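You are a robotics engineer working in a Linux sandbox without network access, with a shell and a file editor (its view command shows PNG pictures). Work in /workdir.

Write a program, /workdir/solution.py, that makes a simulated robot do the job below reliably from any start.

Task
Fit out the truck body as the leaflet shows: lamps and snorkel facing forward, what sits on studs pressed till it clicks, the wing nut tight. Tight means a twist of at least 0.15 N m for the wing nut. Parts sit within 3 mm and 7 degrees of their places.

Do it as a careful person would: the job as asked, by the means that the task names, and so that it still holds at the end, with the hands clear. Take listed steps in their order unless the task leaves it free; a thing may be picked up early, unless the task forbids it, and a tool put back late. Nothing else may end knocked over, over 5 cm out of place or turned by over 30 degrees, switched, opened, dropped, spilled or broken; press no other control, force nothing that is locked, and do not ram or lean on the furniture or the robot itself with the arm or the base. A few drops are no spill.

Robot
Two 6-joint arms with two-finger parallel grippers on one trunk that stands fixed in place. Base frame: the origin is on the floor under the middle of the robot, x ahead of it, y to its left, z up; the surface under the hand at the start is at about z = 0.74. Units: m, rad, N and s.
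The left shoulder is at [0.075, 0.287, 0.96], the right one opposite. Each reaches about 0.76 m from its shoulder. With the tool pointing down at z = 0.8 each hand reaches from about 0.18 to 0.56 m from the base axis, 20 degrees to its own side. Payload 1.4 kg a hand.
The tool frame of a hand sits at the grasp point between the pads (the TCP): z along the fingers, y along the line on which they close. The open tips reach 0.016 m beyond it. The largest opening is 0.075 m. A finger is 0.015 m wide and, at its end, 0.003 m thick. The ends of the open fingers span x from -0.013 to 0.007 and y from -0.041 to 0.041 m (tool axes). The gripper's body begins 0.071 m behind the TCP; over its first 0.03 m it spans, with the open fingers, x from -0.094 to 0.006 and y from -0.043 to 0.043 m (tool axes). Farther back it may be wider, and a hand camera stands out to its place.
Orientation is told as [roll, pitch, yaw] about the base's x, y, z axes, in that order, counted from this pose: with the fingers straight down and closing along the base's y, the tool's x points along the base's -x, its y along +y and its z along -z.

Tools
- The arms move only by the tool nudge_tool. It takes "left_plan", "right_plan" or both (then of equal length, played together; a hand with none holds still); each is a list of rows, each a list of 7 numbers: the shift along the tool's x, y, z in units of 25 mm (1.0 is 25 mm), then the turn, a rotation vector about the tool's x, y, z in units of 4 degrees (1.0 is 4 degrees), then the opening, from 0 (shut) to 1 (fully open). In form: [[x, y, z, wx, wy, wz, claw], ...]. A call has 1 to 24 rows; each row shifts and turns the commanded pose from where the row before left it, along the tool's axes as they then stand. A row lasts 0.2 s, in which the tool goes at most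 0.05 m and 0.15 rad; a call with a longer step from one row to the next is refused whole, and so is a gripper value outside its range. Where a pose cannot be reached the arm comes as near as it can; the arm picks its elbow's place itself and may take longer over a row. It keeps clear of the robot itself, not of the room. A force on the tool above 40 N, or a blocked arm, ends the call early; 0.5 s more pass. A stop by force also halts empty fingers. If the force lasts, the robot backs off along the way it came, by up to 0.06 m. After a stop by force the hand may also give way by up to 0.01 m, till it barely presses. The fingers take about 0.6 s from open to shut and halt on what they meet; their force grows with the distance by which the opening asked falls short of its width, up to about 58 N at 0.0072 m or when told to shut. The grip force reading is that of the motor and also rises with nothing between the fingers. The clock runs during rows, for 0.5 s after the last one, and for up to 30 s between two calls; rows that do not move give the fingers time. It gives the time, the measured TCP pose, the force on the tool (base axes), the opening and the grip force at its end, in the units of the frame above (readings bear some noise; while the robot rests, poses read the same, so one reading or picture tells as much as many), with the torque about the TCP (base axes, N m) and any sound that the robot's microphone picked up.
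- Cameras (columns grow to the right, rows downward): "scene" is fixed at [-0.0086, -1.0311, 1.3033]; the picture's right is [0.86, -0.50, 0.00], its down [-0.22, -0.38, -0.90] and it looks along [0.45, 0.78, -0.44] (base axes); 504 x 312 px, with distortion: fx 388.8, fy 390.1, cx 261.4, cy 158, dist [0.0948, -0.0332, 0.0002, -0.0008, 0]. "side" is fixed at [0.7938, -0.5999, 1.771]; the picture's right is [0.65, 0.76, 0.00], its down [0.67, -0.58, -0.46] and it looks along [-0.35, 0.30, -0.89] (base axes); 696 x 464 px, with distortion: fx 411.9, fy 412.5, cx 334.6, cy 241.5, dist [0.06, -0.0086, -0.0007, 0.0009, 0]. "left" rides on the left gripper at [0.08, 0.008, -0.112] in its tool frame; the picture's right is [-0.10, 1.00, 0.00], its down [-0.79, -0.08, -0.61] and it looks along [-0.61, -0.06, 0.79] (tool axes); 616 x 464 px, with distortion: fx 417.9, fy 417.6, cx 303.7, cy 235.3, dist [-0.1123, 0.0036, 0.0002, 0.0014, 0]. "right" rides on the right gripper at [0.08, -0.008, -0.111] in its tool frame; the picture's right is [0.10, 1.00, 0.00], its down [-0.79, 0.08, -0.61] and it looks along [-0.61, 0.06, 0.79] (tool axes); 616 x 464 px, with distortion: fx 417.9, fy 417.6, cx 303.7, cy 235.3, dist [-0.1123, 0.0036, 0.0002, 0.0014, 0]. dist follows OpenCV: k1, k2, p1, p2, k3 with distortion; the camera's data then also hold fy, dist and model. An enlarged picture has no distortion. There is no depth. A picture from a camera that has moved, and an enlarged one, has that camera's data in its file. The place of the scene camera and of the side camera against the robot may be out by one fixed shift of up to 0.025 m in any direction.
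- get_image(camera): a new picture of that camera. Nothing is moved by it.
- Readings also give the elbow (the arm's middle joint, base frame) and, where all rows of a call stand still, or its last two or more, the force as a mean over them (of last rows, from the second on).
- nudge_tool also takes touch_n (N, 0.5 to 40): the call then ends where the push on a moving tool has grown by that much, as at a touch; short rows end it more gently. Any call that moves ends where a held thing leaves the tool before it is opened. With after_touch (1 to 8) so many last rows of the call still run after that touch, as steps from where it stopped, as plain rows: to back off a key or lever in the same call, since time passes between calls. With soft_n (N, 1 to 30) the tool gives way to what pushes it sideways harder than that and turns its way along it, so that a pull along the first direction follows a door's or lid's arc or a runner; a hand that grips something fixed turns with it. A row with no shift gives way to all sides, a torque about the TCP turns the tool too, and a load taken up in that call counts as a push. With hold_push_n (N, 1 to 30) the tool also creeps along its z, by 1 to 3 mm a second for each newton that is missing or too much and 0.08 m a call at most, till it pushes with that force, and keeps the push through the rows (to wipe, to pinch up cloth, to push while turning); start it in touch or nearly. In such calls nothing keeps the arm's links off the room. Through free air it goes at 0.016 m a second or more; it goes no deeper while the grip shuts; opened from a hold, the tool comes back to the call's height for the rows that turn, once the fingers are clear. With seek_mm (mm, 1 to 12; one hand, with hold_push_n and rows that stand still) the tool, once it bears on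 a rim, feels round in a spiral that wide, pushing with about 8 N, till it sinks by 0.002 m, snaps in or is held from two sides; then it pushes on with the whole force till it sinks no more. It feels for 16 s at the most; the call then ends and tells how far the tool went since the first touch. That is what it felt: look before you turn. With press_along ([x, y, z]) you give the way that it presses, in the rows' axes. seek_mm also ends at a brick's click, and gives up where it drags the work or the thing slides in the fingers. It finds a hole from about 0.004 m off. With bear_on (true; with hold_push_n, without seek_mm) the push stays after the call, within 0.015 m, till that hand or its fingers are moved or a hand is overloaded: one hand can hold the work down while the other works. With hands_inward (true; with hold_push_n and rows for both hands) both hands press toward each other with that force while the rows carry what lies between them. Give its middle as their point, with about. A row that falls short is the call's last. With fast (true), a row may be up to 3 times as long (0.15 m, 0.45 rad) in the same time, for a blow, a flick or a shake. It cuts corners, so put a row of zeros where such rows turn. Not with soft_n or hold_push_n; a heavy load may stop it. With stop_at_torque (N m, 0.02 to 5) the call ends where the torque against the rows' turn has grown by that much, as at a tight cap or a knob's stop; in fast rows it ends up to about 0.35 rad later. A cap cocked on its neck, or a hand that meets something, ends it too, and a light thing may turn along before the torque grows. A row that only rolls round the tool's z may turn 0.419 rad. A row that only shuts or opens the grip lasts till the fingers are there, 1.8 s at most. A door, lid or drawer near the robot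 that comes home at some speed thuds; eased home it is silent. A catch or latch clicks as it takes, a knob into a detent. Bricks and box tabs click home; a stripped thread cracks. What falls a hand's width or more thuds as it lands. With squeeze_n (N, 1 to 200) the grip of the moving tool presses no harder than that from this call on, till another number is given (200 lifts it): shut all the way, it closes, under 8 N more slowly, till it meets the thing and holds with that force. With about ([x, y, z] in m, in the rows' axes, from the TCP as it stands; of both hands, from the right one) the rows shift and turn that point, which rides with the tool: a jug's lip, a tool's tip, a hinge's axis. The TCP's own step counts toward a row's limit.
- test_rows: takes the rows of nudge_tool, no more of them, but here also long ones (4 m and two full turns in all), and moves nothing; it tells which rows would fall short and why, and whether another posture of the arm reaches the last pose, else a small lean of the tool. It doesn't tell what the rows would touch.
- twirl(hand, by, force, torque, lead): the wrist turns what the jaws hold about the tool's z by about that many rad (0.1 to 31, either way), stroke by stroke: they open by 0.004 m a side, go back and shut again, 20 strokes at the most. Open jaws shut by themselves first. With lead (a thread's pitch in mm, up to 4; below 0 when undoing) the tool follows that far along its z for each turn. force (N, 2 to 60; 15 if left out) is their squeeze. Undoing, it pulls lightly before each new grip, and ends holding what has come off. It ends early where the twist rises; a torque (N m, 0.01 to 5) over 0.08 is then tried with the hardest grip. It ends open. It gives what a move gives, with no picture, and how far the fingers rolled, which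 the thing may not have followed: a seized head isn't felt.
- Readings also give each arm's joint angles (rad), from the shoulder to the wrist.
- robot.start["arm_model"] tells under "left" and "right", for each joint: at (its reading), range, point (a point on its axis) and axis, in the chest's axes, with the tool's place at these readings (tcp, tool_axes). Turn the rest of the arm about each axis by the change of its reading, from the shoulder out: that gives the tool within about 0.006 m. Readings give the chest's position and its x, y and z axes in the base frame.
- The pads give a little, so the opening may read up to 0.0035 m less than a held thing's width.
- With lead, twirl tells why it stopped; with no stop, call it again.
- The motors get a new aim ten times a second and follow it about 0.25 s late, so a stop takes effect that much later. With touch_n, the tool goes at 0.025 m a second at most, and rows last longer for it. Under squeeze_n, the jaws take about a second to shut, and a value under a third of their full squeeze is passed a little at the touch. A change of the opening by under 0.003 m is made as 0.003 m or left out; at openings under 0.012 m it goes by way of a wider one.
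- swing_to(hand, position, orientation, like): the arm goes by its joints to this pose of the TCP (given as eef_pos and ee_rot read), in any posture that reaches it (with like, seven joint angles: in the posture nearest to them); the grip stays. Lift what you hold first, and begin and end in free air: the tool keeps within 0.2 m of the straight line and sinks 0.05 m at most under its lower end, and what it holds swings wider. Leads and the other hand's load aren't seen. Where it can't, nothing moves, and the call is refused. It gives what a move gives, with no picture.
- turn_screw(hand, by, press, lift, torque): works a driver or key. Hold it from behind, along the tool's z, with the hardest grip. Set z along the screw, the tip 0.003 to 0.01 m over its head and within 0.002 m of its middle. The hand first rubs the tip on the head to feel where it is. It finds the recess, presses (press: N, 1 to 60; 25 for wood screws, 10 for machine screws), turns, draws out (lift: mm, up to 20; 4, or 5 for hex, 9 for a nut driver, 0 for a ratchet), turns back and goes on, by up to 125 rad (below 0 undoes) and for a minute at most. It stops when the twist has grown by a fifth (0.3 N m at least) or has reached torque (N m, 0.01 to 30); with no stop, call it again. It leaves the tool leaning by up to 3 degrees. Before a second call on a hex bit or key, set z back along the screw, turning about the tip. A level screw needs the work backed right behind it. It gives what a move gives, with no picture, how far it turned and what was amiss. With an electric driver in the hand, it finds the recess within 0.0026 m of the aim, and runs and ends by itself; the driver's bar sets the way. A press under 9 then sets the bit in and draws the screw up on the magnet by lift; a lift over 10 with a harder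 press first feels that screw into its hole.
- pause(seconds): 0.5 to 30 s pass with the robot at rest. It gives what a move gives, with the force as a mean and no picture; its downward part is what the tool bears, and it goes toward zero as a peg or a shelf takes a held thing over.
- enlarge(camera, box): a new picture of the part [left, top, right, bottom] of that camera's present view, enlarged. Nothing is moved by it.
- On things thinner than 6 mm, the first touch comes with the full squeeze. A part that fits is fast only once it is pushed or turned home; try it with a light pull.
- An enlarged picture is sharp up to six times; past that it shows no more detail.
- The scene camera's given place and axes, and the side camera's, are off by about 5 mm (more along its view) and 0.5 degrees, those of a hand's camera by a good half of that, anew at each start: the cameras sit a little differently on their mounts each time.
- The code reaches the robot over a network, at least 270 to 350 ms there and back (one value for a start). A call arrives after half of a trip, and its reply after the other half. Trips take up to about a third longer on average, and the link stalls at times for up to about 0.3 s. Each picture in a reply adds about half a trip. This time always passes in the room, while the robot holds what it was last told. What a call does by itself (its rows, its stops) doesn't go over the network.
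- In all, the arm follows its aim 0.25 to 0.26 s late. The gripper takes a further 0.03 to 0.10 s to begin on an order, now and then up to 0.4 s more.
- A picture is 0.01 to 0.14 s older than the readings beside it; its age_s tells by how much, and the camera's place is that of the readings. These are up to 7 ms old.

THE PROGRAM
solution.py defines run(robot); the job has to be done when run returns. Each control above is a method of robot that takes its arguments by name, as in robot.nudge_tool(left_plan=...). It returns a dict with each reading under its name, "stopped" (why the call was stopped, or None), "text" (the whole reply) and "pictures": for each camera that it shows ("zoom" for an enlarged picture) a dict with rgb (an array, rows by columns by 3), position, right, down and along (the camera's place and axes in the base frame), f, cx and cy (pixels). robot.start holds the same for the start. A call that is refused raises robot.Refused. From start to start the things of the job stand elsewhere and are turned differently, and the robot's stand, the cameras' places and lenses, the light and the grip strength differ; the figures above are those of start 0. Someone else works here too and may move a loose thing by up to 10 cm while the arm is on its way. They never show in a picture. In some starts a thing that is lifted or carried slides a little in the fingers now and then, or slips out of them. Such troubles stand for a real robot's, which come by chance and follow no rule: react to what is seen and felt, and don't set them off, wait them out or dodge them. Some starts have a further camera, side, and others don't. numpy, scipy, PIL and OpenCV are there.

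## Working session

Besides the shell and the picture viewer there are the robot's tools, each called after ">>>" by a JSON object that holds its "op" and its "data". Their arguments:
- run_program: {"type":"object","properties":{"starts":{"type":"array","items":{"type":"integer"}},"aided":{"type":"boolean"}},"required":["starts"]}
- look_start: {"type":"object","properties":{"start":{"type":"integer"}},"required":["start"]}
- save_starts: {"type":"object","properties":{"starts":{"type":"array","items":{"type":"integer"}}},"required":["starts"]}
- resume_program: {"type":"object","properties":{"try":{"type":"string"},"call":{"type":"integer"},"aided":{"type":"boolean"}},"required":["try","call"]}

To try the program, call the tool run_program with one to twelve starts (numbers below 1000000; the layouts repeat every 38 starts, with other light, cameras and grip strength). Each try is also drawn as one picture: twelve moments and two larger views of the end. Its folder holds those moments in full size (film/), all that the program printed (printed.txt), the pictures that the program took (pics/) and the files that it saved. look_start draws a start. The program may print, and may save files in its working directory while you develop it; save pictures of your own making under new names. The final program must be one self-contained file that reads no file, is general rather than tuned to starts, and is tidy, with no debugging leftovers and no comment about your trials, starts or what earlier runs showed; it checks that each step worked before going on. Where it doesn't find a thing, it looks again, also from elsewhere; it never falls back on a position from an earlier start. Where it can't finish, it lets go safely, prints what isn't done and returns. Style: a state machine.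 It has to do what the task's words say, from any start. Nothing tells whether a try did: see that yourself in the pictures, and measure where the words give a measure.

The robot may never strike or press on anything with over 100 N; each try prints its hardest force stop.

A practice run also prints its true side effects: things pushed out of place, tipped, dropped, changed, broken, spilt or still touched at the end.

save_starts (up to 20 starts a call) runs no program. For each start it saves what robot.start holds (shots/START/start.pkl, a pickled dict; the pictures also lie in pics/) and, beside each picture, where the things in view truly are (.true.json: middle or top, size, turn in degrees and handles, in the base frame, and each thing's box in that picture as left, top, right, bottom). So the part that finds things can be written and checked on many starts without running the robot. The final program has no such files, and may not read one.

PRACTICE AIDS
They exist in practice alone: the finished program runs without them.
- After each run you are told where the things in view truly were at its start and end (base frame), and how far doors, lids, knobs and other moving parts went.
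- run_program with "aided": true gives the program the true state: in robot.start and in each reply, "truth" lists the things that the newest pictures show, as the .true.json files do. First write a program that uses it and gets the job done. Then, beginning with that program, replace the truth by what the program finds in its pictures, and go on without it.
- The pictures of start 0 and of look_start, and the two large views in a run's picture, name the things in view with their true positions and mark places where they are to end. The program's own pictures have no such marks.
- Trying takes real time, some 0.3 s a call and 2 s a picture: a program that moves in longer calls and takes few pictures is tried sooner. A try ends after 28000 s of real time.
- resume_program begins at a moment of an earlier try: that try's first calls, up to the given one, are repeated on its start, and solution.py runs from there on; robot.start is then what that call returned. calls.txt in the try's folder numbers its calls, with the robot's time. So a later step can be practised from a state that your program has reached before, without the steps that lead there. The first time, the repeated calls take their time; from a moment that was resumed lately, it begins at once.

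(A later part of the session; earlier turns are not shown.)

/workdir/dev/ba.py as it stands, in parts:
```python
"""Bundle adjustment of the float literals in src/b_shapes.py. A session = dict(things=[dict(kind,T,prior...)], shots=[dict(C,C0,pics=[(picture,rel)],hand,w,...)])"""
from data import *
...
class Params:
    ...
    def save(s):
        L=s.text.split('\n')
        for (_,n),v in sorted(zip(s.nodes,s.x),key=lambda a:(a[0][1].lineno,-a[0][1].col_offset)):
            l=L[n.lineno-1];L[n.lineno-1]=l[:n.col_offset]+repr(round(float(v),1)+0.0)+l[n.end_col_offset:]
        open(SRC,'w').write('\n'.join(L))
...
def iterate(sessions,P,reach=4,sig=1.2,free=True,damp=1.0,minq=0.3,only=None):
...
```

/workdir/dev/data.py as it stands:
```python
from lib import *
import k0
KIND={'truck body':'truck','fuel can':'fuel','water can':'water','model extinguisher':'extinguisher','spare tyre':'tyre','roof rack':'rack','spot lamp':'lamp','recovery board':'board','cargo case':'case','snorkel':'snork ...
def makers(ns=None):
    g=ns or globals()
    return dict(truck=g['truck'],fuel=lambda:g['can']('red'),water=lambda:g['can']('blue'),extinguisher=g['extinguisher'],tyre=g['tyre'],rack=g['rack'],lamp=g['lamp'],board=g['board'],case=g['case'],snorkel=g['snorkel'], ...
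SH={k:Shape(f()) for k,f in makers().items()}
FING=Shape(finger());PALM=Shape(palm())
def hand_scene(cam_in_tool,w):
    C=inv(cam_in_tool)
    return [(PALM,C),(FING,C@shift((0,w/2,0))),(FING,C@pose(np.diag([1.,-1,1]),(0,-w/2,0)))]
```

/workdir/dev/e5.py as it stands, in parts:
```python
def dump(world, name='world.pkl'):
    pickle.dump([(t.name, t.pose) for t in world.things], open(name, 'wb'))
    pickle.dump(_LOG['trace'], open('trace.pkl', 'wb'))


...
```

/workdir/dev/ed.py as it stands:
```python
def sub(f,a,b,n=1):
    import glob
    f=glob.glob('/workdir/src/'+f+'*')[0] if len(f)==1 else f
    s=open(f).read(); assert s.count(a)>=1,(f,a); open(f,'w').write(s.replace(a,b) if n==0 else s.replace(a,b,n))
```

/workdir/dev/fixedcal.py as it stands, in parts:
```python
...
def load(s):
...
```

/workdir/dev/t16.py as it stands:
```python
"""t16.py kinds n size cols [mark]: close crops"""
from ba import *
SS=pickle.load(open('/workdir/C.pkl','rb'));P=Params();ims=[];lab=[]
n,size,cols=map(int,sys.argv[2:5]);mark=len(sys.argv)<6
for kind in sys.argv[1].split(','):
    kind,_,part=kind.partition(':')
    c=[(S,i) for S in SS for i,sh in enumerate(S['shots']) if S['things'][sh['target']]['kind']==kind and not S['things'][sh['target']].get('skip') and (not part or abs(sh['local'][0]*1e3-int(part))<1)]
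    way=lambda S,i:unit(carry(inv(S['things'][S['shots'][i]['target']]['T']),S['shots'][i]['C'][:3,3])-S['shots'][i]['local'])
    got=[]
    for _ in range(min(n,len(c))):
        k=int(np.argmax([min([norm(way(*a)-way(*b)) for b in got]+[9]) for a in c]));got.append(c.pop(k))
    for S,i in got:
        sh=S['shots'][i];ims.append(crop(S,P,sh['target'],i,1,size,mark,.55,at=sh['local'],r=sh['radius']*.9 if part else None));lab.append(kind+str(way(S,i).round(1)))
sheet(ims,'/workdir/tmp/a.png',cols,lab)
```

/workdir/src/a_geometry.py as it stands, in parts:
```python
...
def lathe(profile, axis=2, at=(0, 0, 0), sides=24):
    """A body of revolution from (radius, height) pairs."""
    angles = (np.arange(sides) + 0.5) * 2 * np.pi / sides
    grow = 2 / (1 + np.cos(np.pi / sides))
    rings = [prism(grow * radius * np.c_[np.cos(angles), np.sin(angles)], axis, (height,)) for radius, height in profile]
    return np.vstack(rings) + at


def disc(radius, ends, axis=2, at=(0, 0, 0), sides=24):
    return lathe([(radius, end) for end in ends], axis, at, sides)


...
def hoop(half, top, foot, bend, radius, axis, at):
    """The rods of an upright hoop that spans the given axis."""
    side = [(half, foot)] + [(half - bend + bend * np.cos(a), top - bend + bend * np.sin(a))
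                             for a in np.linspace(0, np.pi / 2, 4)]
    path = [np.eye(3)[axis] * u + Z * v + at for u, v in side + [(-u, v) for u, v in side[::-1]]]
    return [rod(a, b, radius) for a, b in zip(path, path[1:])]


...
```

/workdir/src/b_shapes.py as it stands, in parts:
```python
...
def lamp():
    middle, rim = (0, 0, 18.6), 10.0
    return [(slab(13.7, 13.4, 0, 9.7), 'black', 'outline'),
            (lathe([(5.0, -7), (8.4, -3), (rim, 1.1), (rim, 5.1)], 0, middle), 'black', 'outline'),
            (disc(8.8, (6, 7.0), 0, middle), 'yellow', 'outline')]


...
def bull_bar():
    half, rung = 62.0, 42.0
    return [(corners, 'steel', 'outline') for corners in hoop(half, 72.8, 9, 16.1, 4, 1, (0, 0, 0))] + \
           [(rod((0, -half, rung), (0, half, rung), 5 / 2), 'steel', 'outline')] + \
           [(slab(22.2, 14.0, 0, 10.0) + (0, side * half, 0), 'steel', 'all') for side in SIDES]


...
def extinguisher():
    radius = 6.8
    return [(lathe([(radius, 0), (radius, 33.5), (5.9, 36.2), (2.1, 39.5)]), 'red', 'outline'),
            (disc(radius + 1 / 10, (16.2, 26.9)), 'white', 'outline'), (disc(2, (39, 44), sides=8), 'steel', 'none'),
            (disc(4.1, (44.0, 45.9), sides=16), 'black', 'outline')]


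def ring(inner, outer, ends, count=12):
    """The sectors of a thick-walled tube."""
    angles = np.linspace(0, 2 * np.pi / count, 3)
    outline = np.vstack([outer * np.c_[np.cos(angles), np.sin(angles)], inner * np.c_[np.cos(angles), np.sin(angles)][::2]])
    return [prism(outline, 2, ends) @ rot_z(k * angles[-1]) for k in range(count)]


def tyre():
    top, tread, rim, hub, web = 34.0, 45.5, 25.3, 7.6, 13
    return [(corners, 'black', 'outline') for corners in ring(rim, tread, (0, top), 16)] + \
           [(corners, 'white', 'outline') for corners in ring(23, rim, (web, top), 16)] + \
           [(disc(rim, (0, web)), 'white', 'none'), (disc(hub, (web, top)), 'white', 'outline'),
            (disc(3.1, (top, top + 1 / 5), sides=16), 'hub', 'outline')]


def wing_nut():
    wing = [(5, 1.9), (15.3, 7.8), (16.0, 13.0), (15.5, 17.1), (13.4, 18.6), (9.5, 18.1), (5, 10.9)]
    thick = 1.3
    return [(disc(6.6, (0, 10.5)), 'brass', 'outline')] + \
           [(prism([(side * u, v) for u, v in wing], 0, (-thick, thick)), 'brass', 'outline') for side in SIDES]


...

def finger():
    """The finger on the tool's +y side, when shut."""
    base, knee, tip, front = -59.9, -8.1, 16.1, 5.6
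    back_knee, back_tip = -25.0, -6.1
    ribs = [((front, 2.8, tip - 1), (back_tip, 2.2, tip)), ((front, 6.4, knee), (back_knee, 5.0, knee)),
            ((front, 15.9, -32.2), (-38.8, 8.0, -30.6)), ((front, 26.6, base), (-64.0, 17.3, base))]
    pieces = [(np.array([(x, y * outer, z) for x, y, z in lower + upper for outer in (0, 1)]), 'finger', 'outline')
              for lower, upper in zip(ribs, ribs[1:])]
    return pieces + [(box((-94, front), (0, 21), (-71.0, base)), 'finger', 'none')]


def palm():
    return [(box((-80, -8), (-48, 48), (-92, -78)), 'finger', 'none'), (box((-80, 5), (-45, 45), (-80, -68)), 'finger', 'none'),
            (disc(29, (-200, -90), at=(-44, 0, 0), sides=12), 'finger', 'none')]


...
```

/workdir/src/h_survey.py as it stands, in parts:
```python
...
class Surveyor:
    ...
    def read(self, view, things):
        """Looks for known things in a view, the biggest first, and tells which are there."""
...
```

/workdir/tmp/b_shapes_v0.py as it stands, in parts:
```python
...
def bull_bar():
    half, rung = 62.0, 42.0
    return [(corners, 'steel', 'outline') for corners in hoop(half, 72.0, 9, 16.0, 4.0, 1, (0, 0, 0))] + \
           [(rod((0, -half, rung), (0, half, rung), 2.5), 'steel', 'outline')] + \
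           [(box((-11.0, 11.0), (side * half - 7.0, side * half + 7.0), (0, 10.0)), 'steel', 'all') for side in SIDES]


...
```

View /workdir/tmp/a.png

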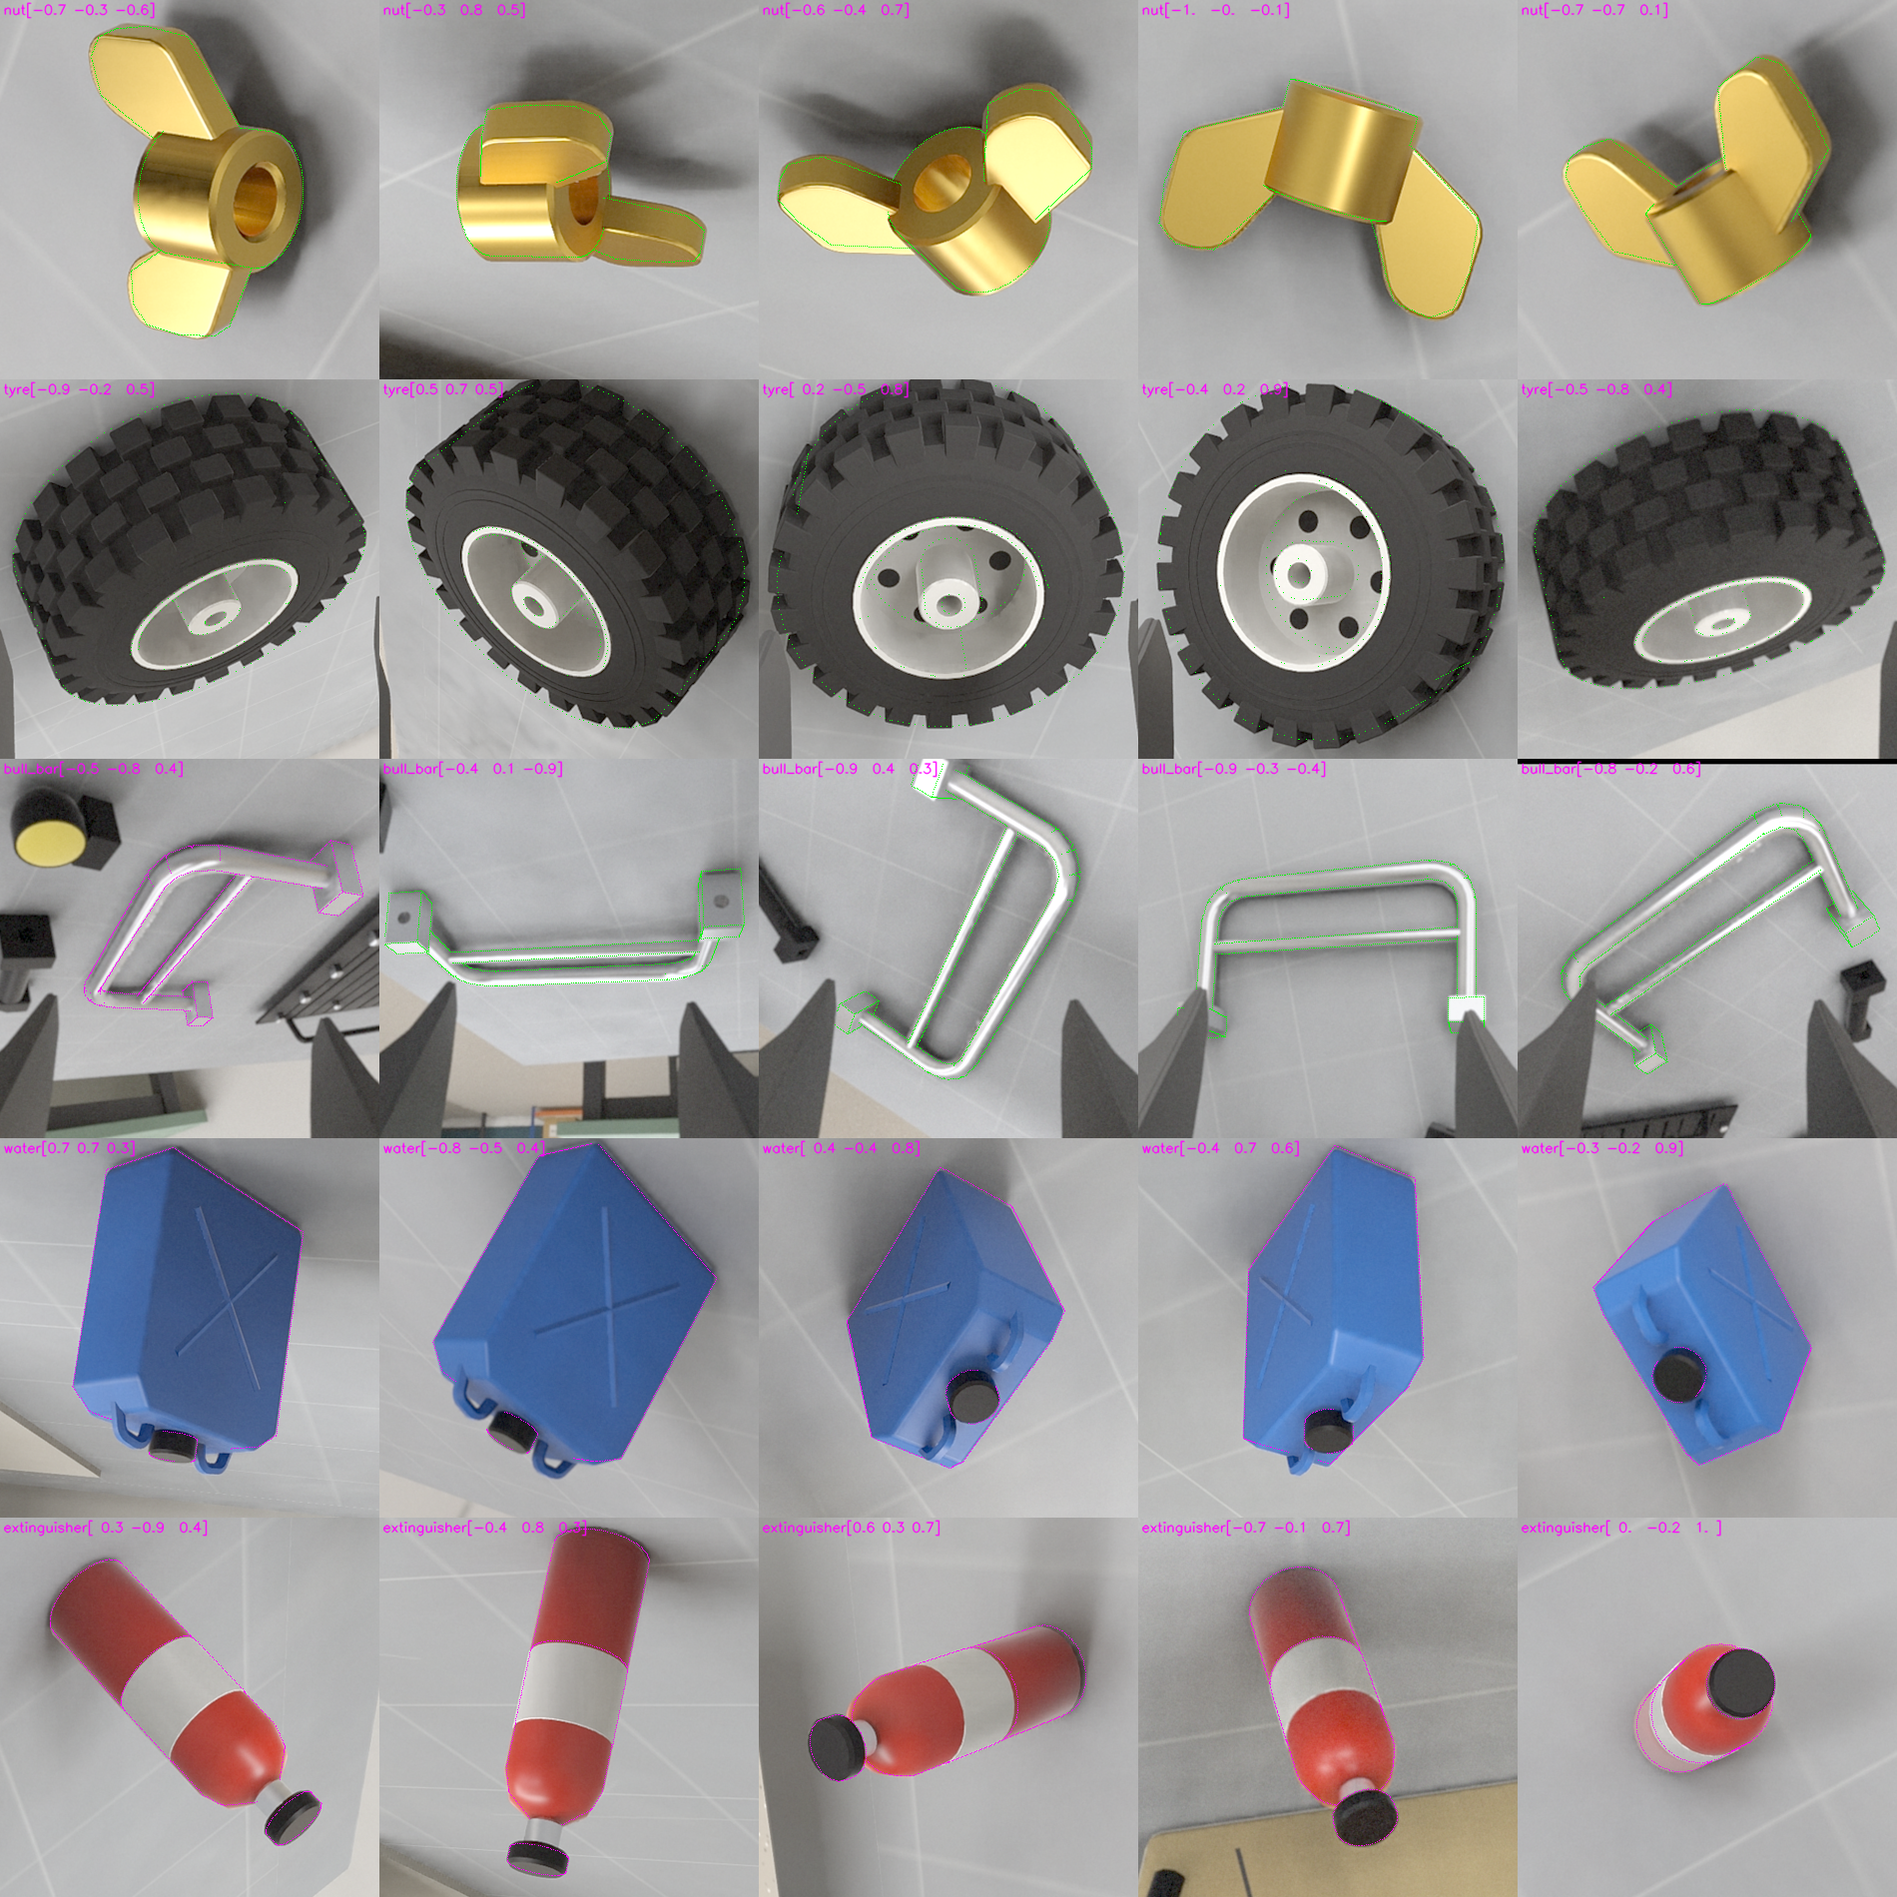

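```bash
cd /workdir; export OMP_NUM_THREADS=1; python - <<'E'
exec(open('dev/ed.py').read())
sub('b','''[(5.0, -7), (8.4, -3), (rim, 1.1), (rim, 5.1)], 0, middle), 'black', 'outline'),
            (disc(8.8, (6, 7.0), 0, middle)''','''[(5.0, -7.0), (8.0, -4), (9.5, -1), (rim, 2), (rim, 6.5)], 0, middle, 32), 'black', 'outline'),
            (disc(8.9, (6, 6.9), 0, middle, 32)''')
sub('b','thick = 1.3','thick = 1.9')
sub('b','''(disc(6.6, (0, 10.5)), 'brass', 'outline')]''','''(lathe([(6.0, 0), (6.6, 0.6), (6.6, 10.0), (6.0, 10.6)]), 'brass', 'outline')]''')
sub('b','34.0, 45.5, 25.3, 7.6, 13','34.0, 46.5, 25.3, 7.6, 5')
sub('b','ring(23, rim','ring(23.6, rim')
sub('b',"(disc(2, (39, 44), sides=8), 'steel', 'none')","(disc(2.4, (39, 44), sides=12), 'steel', 'none')")
sub('b',"hoop(half, 72.8, 9, 16.1, 4, 1,","hoop(half, 72.8, 9, 16.1, 4.0, 1,")
sub('b',"rung), 5 / 2)","rung), 2.5)")
E
grep -n "^def lathe" -A8 src/a_geometry.py; grep -n "^def disc" -A3 src/a_geometry.py
cat > dev/t17.py <<'E'
from ba import *
SS=pickle.load(open('/workdir/C.pkl','rb'));P=Params()
for a in sys.argv[1:]:
    r,s=a.split('/');iterate(SS,P,int(r),float(s),damp=2.0,minq=.35)
    P.save();pickle.dump(SS,open('/workdir/C.pkl','wb'))
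print([(f,n.lineno,round(a,1),round(b,2),round(c,2)) for (f,n),a,b,c in zip(P.nodes,P.x0.tolist(),P.x.tolist(),P.sd.tolist()) if abs(a-b)>.35])
E
cd dev; python t17.py 5/2 4/1.5 4/1.5 4/1.2 3/1 3/1 3/1
```

```text
109:def lathe(profile, axis=2, at=(0, 0, 0), sides=24):
110-    """A body of revolution from (radius, height) pairs."""
111-    angles = (np.arange(sides) + 0.5) * 2 * np.pi / sides
112-    grow = 2 / (1 + np.cos(np.pi / sides))
113-    rings = [prism(grow * radius * np.c_[np.cos(angles), np.sin(angles)], axis, (height,)) for radius, height in profile]
114-    return np.vstack(rings) + at
115-
116-
117-def disc(radius, ends, axis=2, at=(0, 0, 0), sides=24):
117:def disc(radius, ends, axis=2, at=(0, 0, 0), sides=24):
118-    return lathe([(radius, end) for end in ends], axis, at, sides)
119-
120-
grid:0.85/0.00 truck:0.78/0.33 lamp:0.78/0.35 rack:0.81/0.46 winch:0.78/0.47 snorkel:0.84/0.33 finger:0.83/0.43 case:0.77/0.30 cooler:0.83/0.26 board:0.78/0.25 nut:0.79/0.51 pallet:0.53/0.54 extinguisher:0.78/0.35 fuel:0.78/0.32 water:0.79/0.24 tyre:0.79/0.80 bull_bar:0.80/0.66 dmax 2.14
grid:0.85/0.00 truck:0.75/0.30 lamp:0.77/0.31 rack:0.79/0.40 winch:0.75/0.44 snorkel:0.82/0.34 finger:0.79/0.40 case:0.76/0.27 cooler:0.82/0.27 board:0.77/0.22 nut:0.77/0.44 pallet:0.47/0.50 extinguisher:0.77/0.32 fuel:0.77/0.29 water:0.78/0.22 tyre:0.78/0.52 bull_bar:0.75/0.64 dmax 2.35
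grid:0.85/0.00 truck:0.76/0.29 lamp:0.77/0.31 rack:0.78/0.39 winch:0.75/0.43 snorkel:0.82/0.33 finger:0.80/0.40 case:0.76/0.27 cooler:0.82/0.25 board:0.77/0.22 nut:0.77/0.45 pallet:0.47/0.50 extinguisher:0.76/0.32 tyre:0.79/0.49 fuel:0.77/0.29 water:0.77/0.21 bull_bar:0.75/0.63 dmax 1.18
grid:0.85/0.00 truck:0.75/0.28 lamp:0.75/0.30 rack:0.76/0.38 winch:0.74/0.41 snorkel:0.81/0.30 finger:0.76/0.39 case:0.75/0.26 cooler:0.80/0.23 board:0.76/0.20 nut:0.74/0.41 pallet:0.42/0.44 extinguisher:0.75/0.32 fuel:0.75/0.27 water:0.76/0.21 tyre:0.76/0.46 bull_bar:0.71/0.56 dmax 0.86
grid:0.85/0.00 truck:0.74/0.26 lamp:0.73/0.29 rack:0.73/0.36 winch:0.71/0.41 snorkel:0.79/0.29 finger:0.71/0.36 case:0.74/0.26 cooler:0.78/0.23 board:0.75/0.19 nut:0.72/0.38 pallet:0.39/0.41 extinguisher:0.73/0.31 fuel:0.74/0.26 water:0.75/0.20 tyre:0.74/0.42 bull_bar:0.66/0.55 dmax 0.44
grid:0.85/0.00 truck:0.74/0.25 lamp:0.73/0.29 rack:0.73/0.36 winch:0.71/0.40 snorkel:0.79/0.29 finger:0.71/0.35 case:0.74/0.25 cooler:0.78/0.22 board:0.75/0.19 nut:0.72/0.36 pallet:0.39/0.40 extinguisher:0.73/0.32 tyre:0.74/0.43 fuel:0.74/0.27 water:0.75/0.20 bull_bar:0.66/0.55 dmax 0.95
grid:0.85/0.00 truck:0.74/0.25 lamp:0.73/0.29 rack:0.73/0.36 winch:0.71/0.39 snorkel:0.79/0.29 finger:0.71/0.35 case:0.74/0.25 cooler:0.78/0.22 board:0.75/0.19 nut:0.73/0.37 pallet:0.39/0.39 extinguisher:0.73/0.32 fuel:0.74/0.27 water:0.75/0.20 tyre:0.74/0.42 bull_bar:0.66/0.53 dmax 0.76
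[('stud', 9, 6.8, 6.14, 0.04), ('stud', 9, 1.2, 1.56, 0.08), ('truck_cab', 22, 74.2, 79.04, 0.88), ('truck_cab', 22, 94.8, 93.47, 0.31), ('truck_cab', 22, 86.6, 83.77, 1.51), ('truck_cab', 23, 41.8, 42.32, 0.07), ('truck_cab', 23, 148.6, 148.08, 0.02), ('truck_cab', 28, 95.2, 94.41, 0.02), ('truck_cab', 28, 138.6, 139.09, 0.02), ('truck_cab', 22, 83.2, 83.97, 0.16), ('truck_cab', 23, 78.4, 78.04, 0.06), ('truck_cab', 32, 23.1, 23.5, 0.06), ('truck_cab', 25, 3.3, 3.88, 0.05), ('truck_cab', 26, 72.8, 72.02, 0.87), ('truck_cab', 26, 82.6, 82.1, 0.33), ('truck_cab', 26, 91.7, 93.94, 1.53), ('truck_cab', 26, 45.8, 46.27, 0.06), ('truck_cab', 26, 140.7, 139.97, 0.02), ('truck_cab', 26, 66.6, 67.02, 0.03), ('truck_cab', 26, 105.0, 104.36, 0.02), ('truck_cab', 26, 138.7, 138.01, 0.02), ('truck_cab', 32, 61.2, 60.6, 0.06), ('truck_cab', 26, 82.5, 82.01, 0.06), ('truck_cab', 26, 80.0, 79.21, 0.07), ('truck_cab', 29, 74.2, 73.46, 0.06), ('truck_cab', 29, 69.9, 69.15, 0.07), ('truck_cab', 29, 14.0, 13.2, 0.07), ('truck_cab', 29, 13.9, 13.29, 0.07), ('truck_front', 46, 226.1, 226.88, 0.06), ('truck_front', 38, 204.8, 205.24, 0.06), ('truck_front', 38, 35.3, 34.48, 0.02), ('truck_front', 45, 95.7, 96.37, 0.06), ('truck_front', 51, 138.0, 138.51, 0.06), ('truck_front', 39, 1.0, 1.58, 0.04), ('truck_front', 43, 2.2, 3.36, 0.05), ('truck_front', 51, 152.0, 151.24, 0.06), ('truck_front', 44, 206.8, 207.28, 0.06), ('truck_front', 44, 53.8, 52.96, 0.02), ('truck_front', 44, 78.8, 78.29, 0.03), ('truck_front', 40, 14.5, 14.09, 0.06), ('truck_front', 43, 241.6, 242.66, 0.06), ('truck_front', 43, 89.5, 89.92, 0.03), ('truck_front', 43, 21.2, 20.43, 0.03), ('truck_front', 48, 68.2, 66.81, 0.02), ('truck_front', 50, 72.6, 71.67, 0.03), ('truck_front', 52, 56.6, 56.0, 0.02), ('truck_bed', 60, 62.7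, 62.27, 0.01), ('truck_bed', 60, 87.1, 86.26, 0.02), ('truck_bed', 74, 76.5, 75.95, 0.01), ('truck_bed', 79, 76.6, 76.09, 0.02), ('truck_bed', 60, 231.9, 231.27, 0.05), ('truck_bed', 60, 84.2, 83.72, 0.07), ('truck_bed', 72, 157.0, 156.58, 0.06), ('truck_bed', 74, 198.0, 197.31, 0.05), ('truck_bed', 62, 2.1, 1.71, 0.03), ('truck_bed', 66, 3.9, 1.48, 0.09), ('truck_bed', 79, 158.0, 157.42, 0.05), ('truck_bed', 68, 1.7, 1.3, 0.02), ('truck_bed', 80, 7.8, 8.16, 0.01), ('truck_bed', 62, 12.7, 11.94, 0.02), ('truck_bed', 66, 87.9, 87.41, 0.04), ('truck_bed', 66, 17.5, 18.18, 0.03), ('truck_bed', 66, 33.0, 31.2, 0.05), ('truck_bed', 70, 56.9, 56.28, 0.02), ('truck_bed', 66, 244.1, 242.85, 0.06), ('truck_bed', 66, 87.9, 87.35, 0.04), ('truck_bed', 70, 232.7, 232.03, 0.06), ('rack', 92, 10.9, 11.26, 0.04), ('rack', 93, 136.5, 135.91, 0.02), ('rack', 93, 157.4, 156.71, 0.02), ('rack', 98, 60.3, 59.36, 0.02), ('rack', 97, 28.8, 29.32, 0.04), ('rack', 97, 9.0, 9.5, 0.03), ('lamp', 107, 6.9, 7.25, 0.02), ('lamp', 106, 8.0, 7.54, 0.02), ('lamp', 106, 6.5, 7.04, 0.02), ('case', 125, 15.2, 15.61, 0.04), ('winch', 137, 8.9, 8.4, 0.02), ('winch', 137, 17.0, 17.42, 0.03), ('bull_bar', 143, 42.0, 40.54, 0.03), ('bull_bar', 144, 72.8, 72.15, 0.03), ('can', 150, 14.5, 13.79, 0.05), ('can', 150, 25.7, 26.24, 0.11), ('can', 150, 40.1, 40.86, 0.04), ('extinguisher', 162, 26.9, 28.98, 0.57), ('extinguisher', 161, 36.2, 36.87, 0.1), ('tyre', 174, 34.0, 32.67, 0.02), ('tyre', 174, 7.6, 7.99, 0.02), ('wing_nut', 182, 13.0, 12.09, 0.35), ('wing_nut', 182, 9.5, 9.06, 0.08), ('wing_nut', 182, 18.1, 17.7, 0.08), ('wing_nut', 184, 6.0, 6.5, 0.1), ('wing_nut', 184, 10.0, 10.45, 0.07), ('wing_nut', 184, 6.0, 6.47, 1.24), ('finger', 195, 16.1, 14.05, 0.58), ('finger', 195, 59.9, 60.99, 0.57), ('finger', 195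, 8.1, 10.94, 0.59), ('finger', 196, 6.1, 5.74, 0.61), ('finger', 197, 6.4, 6.82, 0.06), ('finger', 198, 26.6, 27.08, 0.12), ('finger', 198, 17.3, 13.8, 1.3), ('finger', 198, 32.2, 32.89, 0.58), ('finger', 198, 38.8, 37.09, 0.61), ('finger', 198, 30.6, 31.02, 0.6), ('finger', 198, 64.0, 61.57, 1.09)]
```

```bash
cd /workdir; export OMP_NUM_THREADS=1; python - <<'E'
import re
old=open('tmp/b_shapes_0427.py').read();new=open('src/b_shapes.py').read()
g=lambda s:s[s.index('def finger'):s.index('def palm')]
open('src/b_shapes.py','w').write(new.replace(g(new),g(old)))
E
sed -n '9p;22,23p;32p;38p;45,49p;60p;71,74p;79,80p;92,112p;125,190p' src/b_shapes.py | grep -v '^$' | cut -c1-170; rm -f tmp/a.png; cd dev; python t16.py truck:226,truck:-198,truck:-157,rack,pallet 4 470 4
```

```text
    half, shank, top, tip = 2.2, 5.6, 6.1, 1.6
    back, front, half, belt = -84.0, 79.0, 93.5, 83.8
    roof_back, roof_front, roof_half, roof = -78.0, 42.3, 80.8, 148.1
    for x, y in ((23.5, 47.9), (-60.6, 58.0)):
    half, nose, hood, bumper = 95.1, 205.2, 85.8, 34.5
              stud(96.4, -79.9, hood, True)]
    stud_x = 226.9
    for side in SIDES:
        pieces += [(disc(10.7, (nose - 1, 207.8), 0, (0, side * 67.9, 66.8)), 'steel', 'outline'),
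                   stud(stud_x, side * 61.9, bumper), stud(stud_x, side * 14.0, bumper)]
    half, tail, front, floor, top, wall = 94.9, -231.3, -83.7, 62.3, 86.3, 4.9
                   stud(-112.7, -50.0 + side * 14.0, floor)]
    post = (-156.6, 38.1, 0)
    pieces += [(disc(2.8, (floor, 92), at=post, sides=12), 'iron', 'outline'), (disc(2.8, (92, 104.3), at=post, sides=12), 'steel', 'outline')]
    x, y, deep, wide, rim, pitch, thick = -197.3, -52.0, 8.7, 17.7, 76.0, 11.0, 2.6
    holder, lip = (-157.4, -51.9, 0), 76.1
    return pieces + [(disc(10.4, (floor, lip), at=holder), 'black', 'all'), (disc(8.2, (lip - 1, lip + 1 / 20), at=holder), 'shade', 'outline')]
    deck, under, middle, rear, foot = 11.3, 8.2, -10.5, -52.8, 13.5
    pieces = [(slab(135.9, 156.7, under, deck), 'black', 'outline')]
    for side in SIDES:
        pieces += [(slab(foot, foot, 0, under) + (x, side * y, 0), 'black', 'outline') for x, y in ((rear, 58), (rear + 843 / 10, 48))]
        pieces += [(disc(2.7, (-1 / 20, 1), at=(x, side * y, 0), sides=12), 'shade', 'outline') for x, y in ((rear, 58), (rear + 843 / 10, 48))]  # dev
        pieces += [(corners, 'black', 'outline') for corners in hoop(51.2, 29.3, deck, 9.5, 2.6, 0, (-12.1, side * 76.8, 0))]
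        pieces += [stud(59.4, side * y, deck, True) for y in (19.0, 56.9)]
        pieces += [stud(middle + way * 29.0, side * 46.9, deck) for way in SIDES] + [stud(-10.4 + side * 16.0, 0, deck)]
    return pieces
def lamp():
    middle, rim = (0, 0, 18.6), 9.9
    return [(slab(13.4, 13.4, 0, 9.5), 'black', 'outline'),
            (lathe([(4.8, -7.0), (7.5, -4), (9.2, -1), (rim, 2), (rim, 7.0)], 0, middle, 32), 'black', 'outline'),
            (disc(9.0, (6, 7.3), 0, middle, 32), 'yellow', 'outline')]
def board():
    top = 7.6
    return [(slab(99.6, 27.8, 0, top), 'orange', 'all')] + \
    return [(rounded(slab(56.3, 34.4, 0, 28.2), 1.2), 'green', 'outline')] + latches(14.0, 18.4, 15.6, 24.2)
def snorkel():
    back, front, low, top, half = -5.5, 9.3, 56.7, 70.1, 5.2
    head = prism([(back, low), (front, low), (front, top), (-0.7, top), (back, 65.5)], 1, (-half, half))
    return [(slab(19.3, 17.4, 0, 10.4), 'black', 'outline'), (disc(5.6, (9, 58), sides=16), 'black', 'outline'),
            (head, 'black', 'outline'), (box((7, front + 4 / 5), (-5, 5), (58, 69)), 'grille', 'none')]
def winch():
    plate, inner, outer = 8.1, 11.0, 22.8
    return [(slab(21.9, 45.7, 0, plate), 'grey', 'all'), (disc(8.4, (-inner, inner), 1, (0, 0, 17.4)), 'steel', 'outline')] + \
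           [(rounded(slab(19.7, outer - inner, plate - 1, 26.6) + (0, side * (inner + outer) / 2, 0), 2.8), 'red', 'outline')
            for side in SIDES]
def bull_bar():
    half, rung = 61.7, 40.5
    return [(corners, 'steel', 'outline') for corners in hoop(half, 72.1, 9, 16.3, 4.0, 1, (0, 0, 0))] + \
           [(rod((0, -half, rung), (0, half, rung), 2.3), 'steel', 'outline')] + \
           [(slab(22.0, 14.0, 0, 10.1) + (0, side * half, 0), 'steel', 'all') for side in SIDES]
def can(paint):
    body = np.vstack([slab(15.4, 33.3, 0, 37.1), slab(13.8, 26.2, 30, 40.9)])
    return [(body, paint, 'outline'), (disc(3.8, (41.5, 44.8), sides=16), 'black', 'outline'), (slab(2, 26, 40, 45), paint, 'none')]
def cooler():
    seam = 28.2
    return [(rounded(slab(34.1, 50.1, 0, seam + 1), 0.5), 'teal', 'outline'), (rounded(slab(34.8, 50.9, seam, 36.3), 2.0), 'white', 'outline')]
def extinguisher():
    radius = 6.7
    return [(lathe([(radius, 0), (radius, 33.4), (5.7, 36.9), (2.2, 39.8)]), 'red', 'outline'),
            (disc(radius + 1 / 10, (16.4, 29.0)), 'white', 'outline'), (disc(2.4, (39, 44), sides=12), 'steel', 'none'),
            (disc(3.9, (43.8, 46.1), sides=16), 'black', 'outline')]
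def ring(inner, outer, ends, count=12):
    """The sectors of a thick-walled tube."""
    angles = np.linspace(0, 2 * np.pi / count, 3)
    outline = np.vstack([outer * np.c_[np.cos(angles), np.sin(angles)], inner * np.c_[np.cos(angles), np.sin(angles)][::2]])
    return [prism(outline, 2, ends) @ rot_z(k * angles[-1]) for k in range(count)]
def tyre():
    top, tread, rim, hub, web = 32.7, 46.6, 25.5, 8.0, 5
    return [(corners, 'black', 'outline') for corners in ring(rim, tread, (0, top), 16)] + \
           [(corners, 'white', 'outline') for corners in ring(23.3, rim, (web, top), 16)] + \
           [(disc(rim, (0, web)), 'white', 'none'), (disc(hub, (web, top)), 'white', 'outline'),
            (disc(3.2, (top, top + 1 / 5), sides=16), 'hub', 'outline')]
def wing_nut():
    wing = [(5, 1.7), (15.2, 7.8), (15.9, 12.1), (15.6, 17.1), (13.4, 18.7), (9.1, 17.7), (5, 10.9)]
    thick = 1.8
    return [(lathe([(6.5, 0), (6.9, 0.3), (6.8, 10.4), (6.5, 10.6)]), 'brass', 'outline')] + \
           [(prism([(side * u, v) for u, v in wing], 0, (-thick, thick)), 'brass', 'outline') for side in SIDES]
def leaflet():
    return [(prism([(0, 0), (2, 0), (151, 259), (149, 260)], 1, (-212, 212)), 'white', 'outline'),
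            (prism([(6, 0), (180, 0), (130, 215)], 1, (-190, 190)), 'white', 'none')]
```

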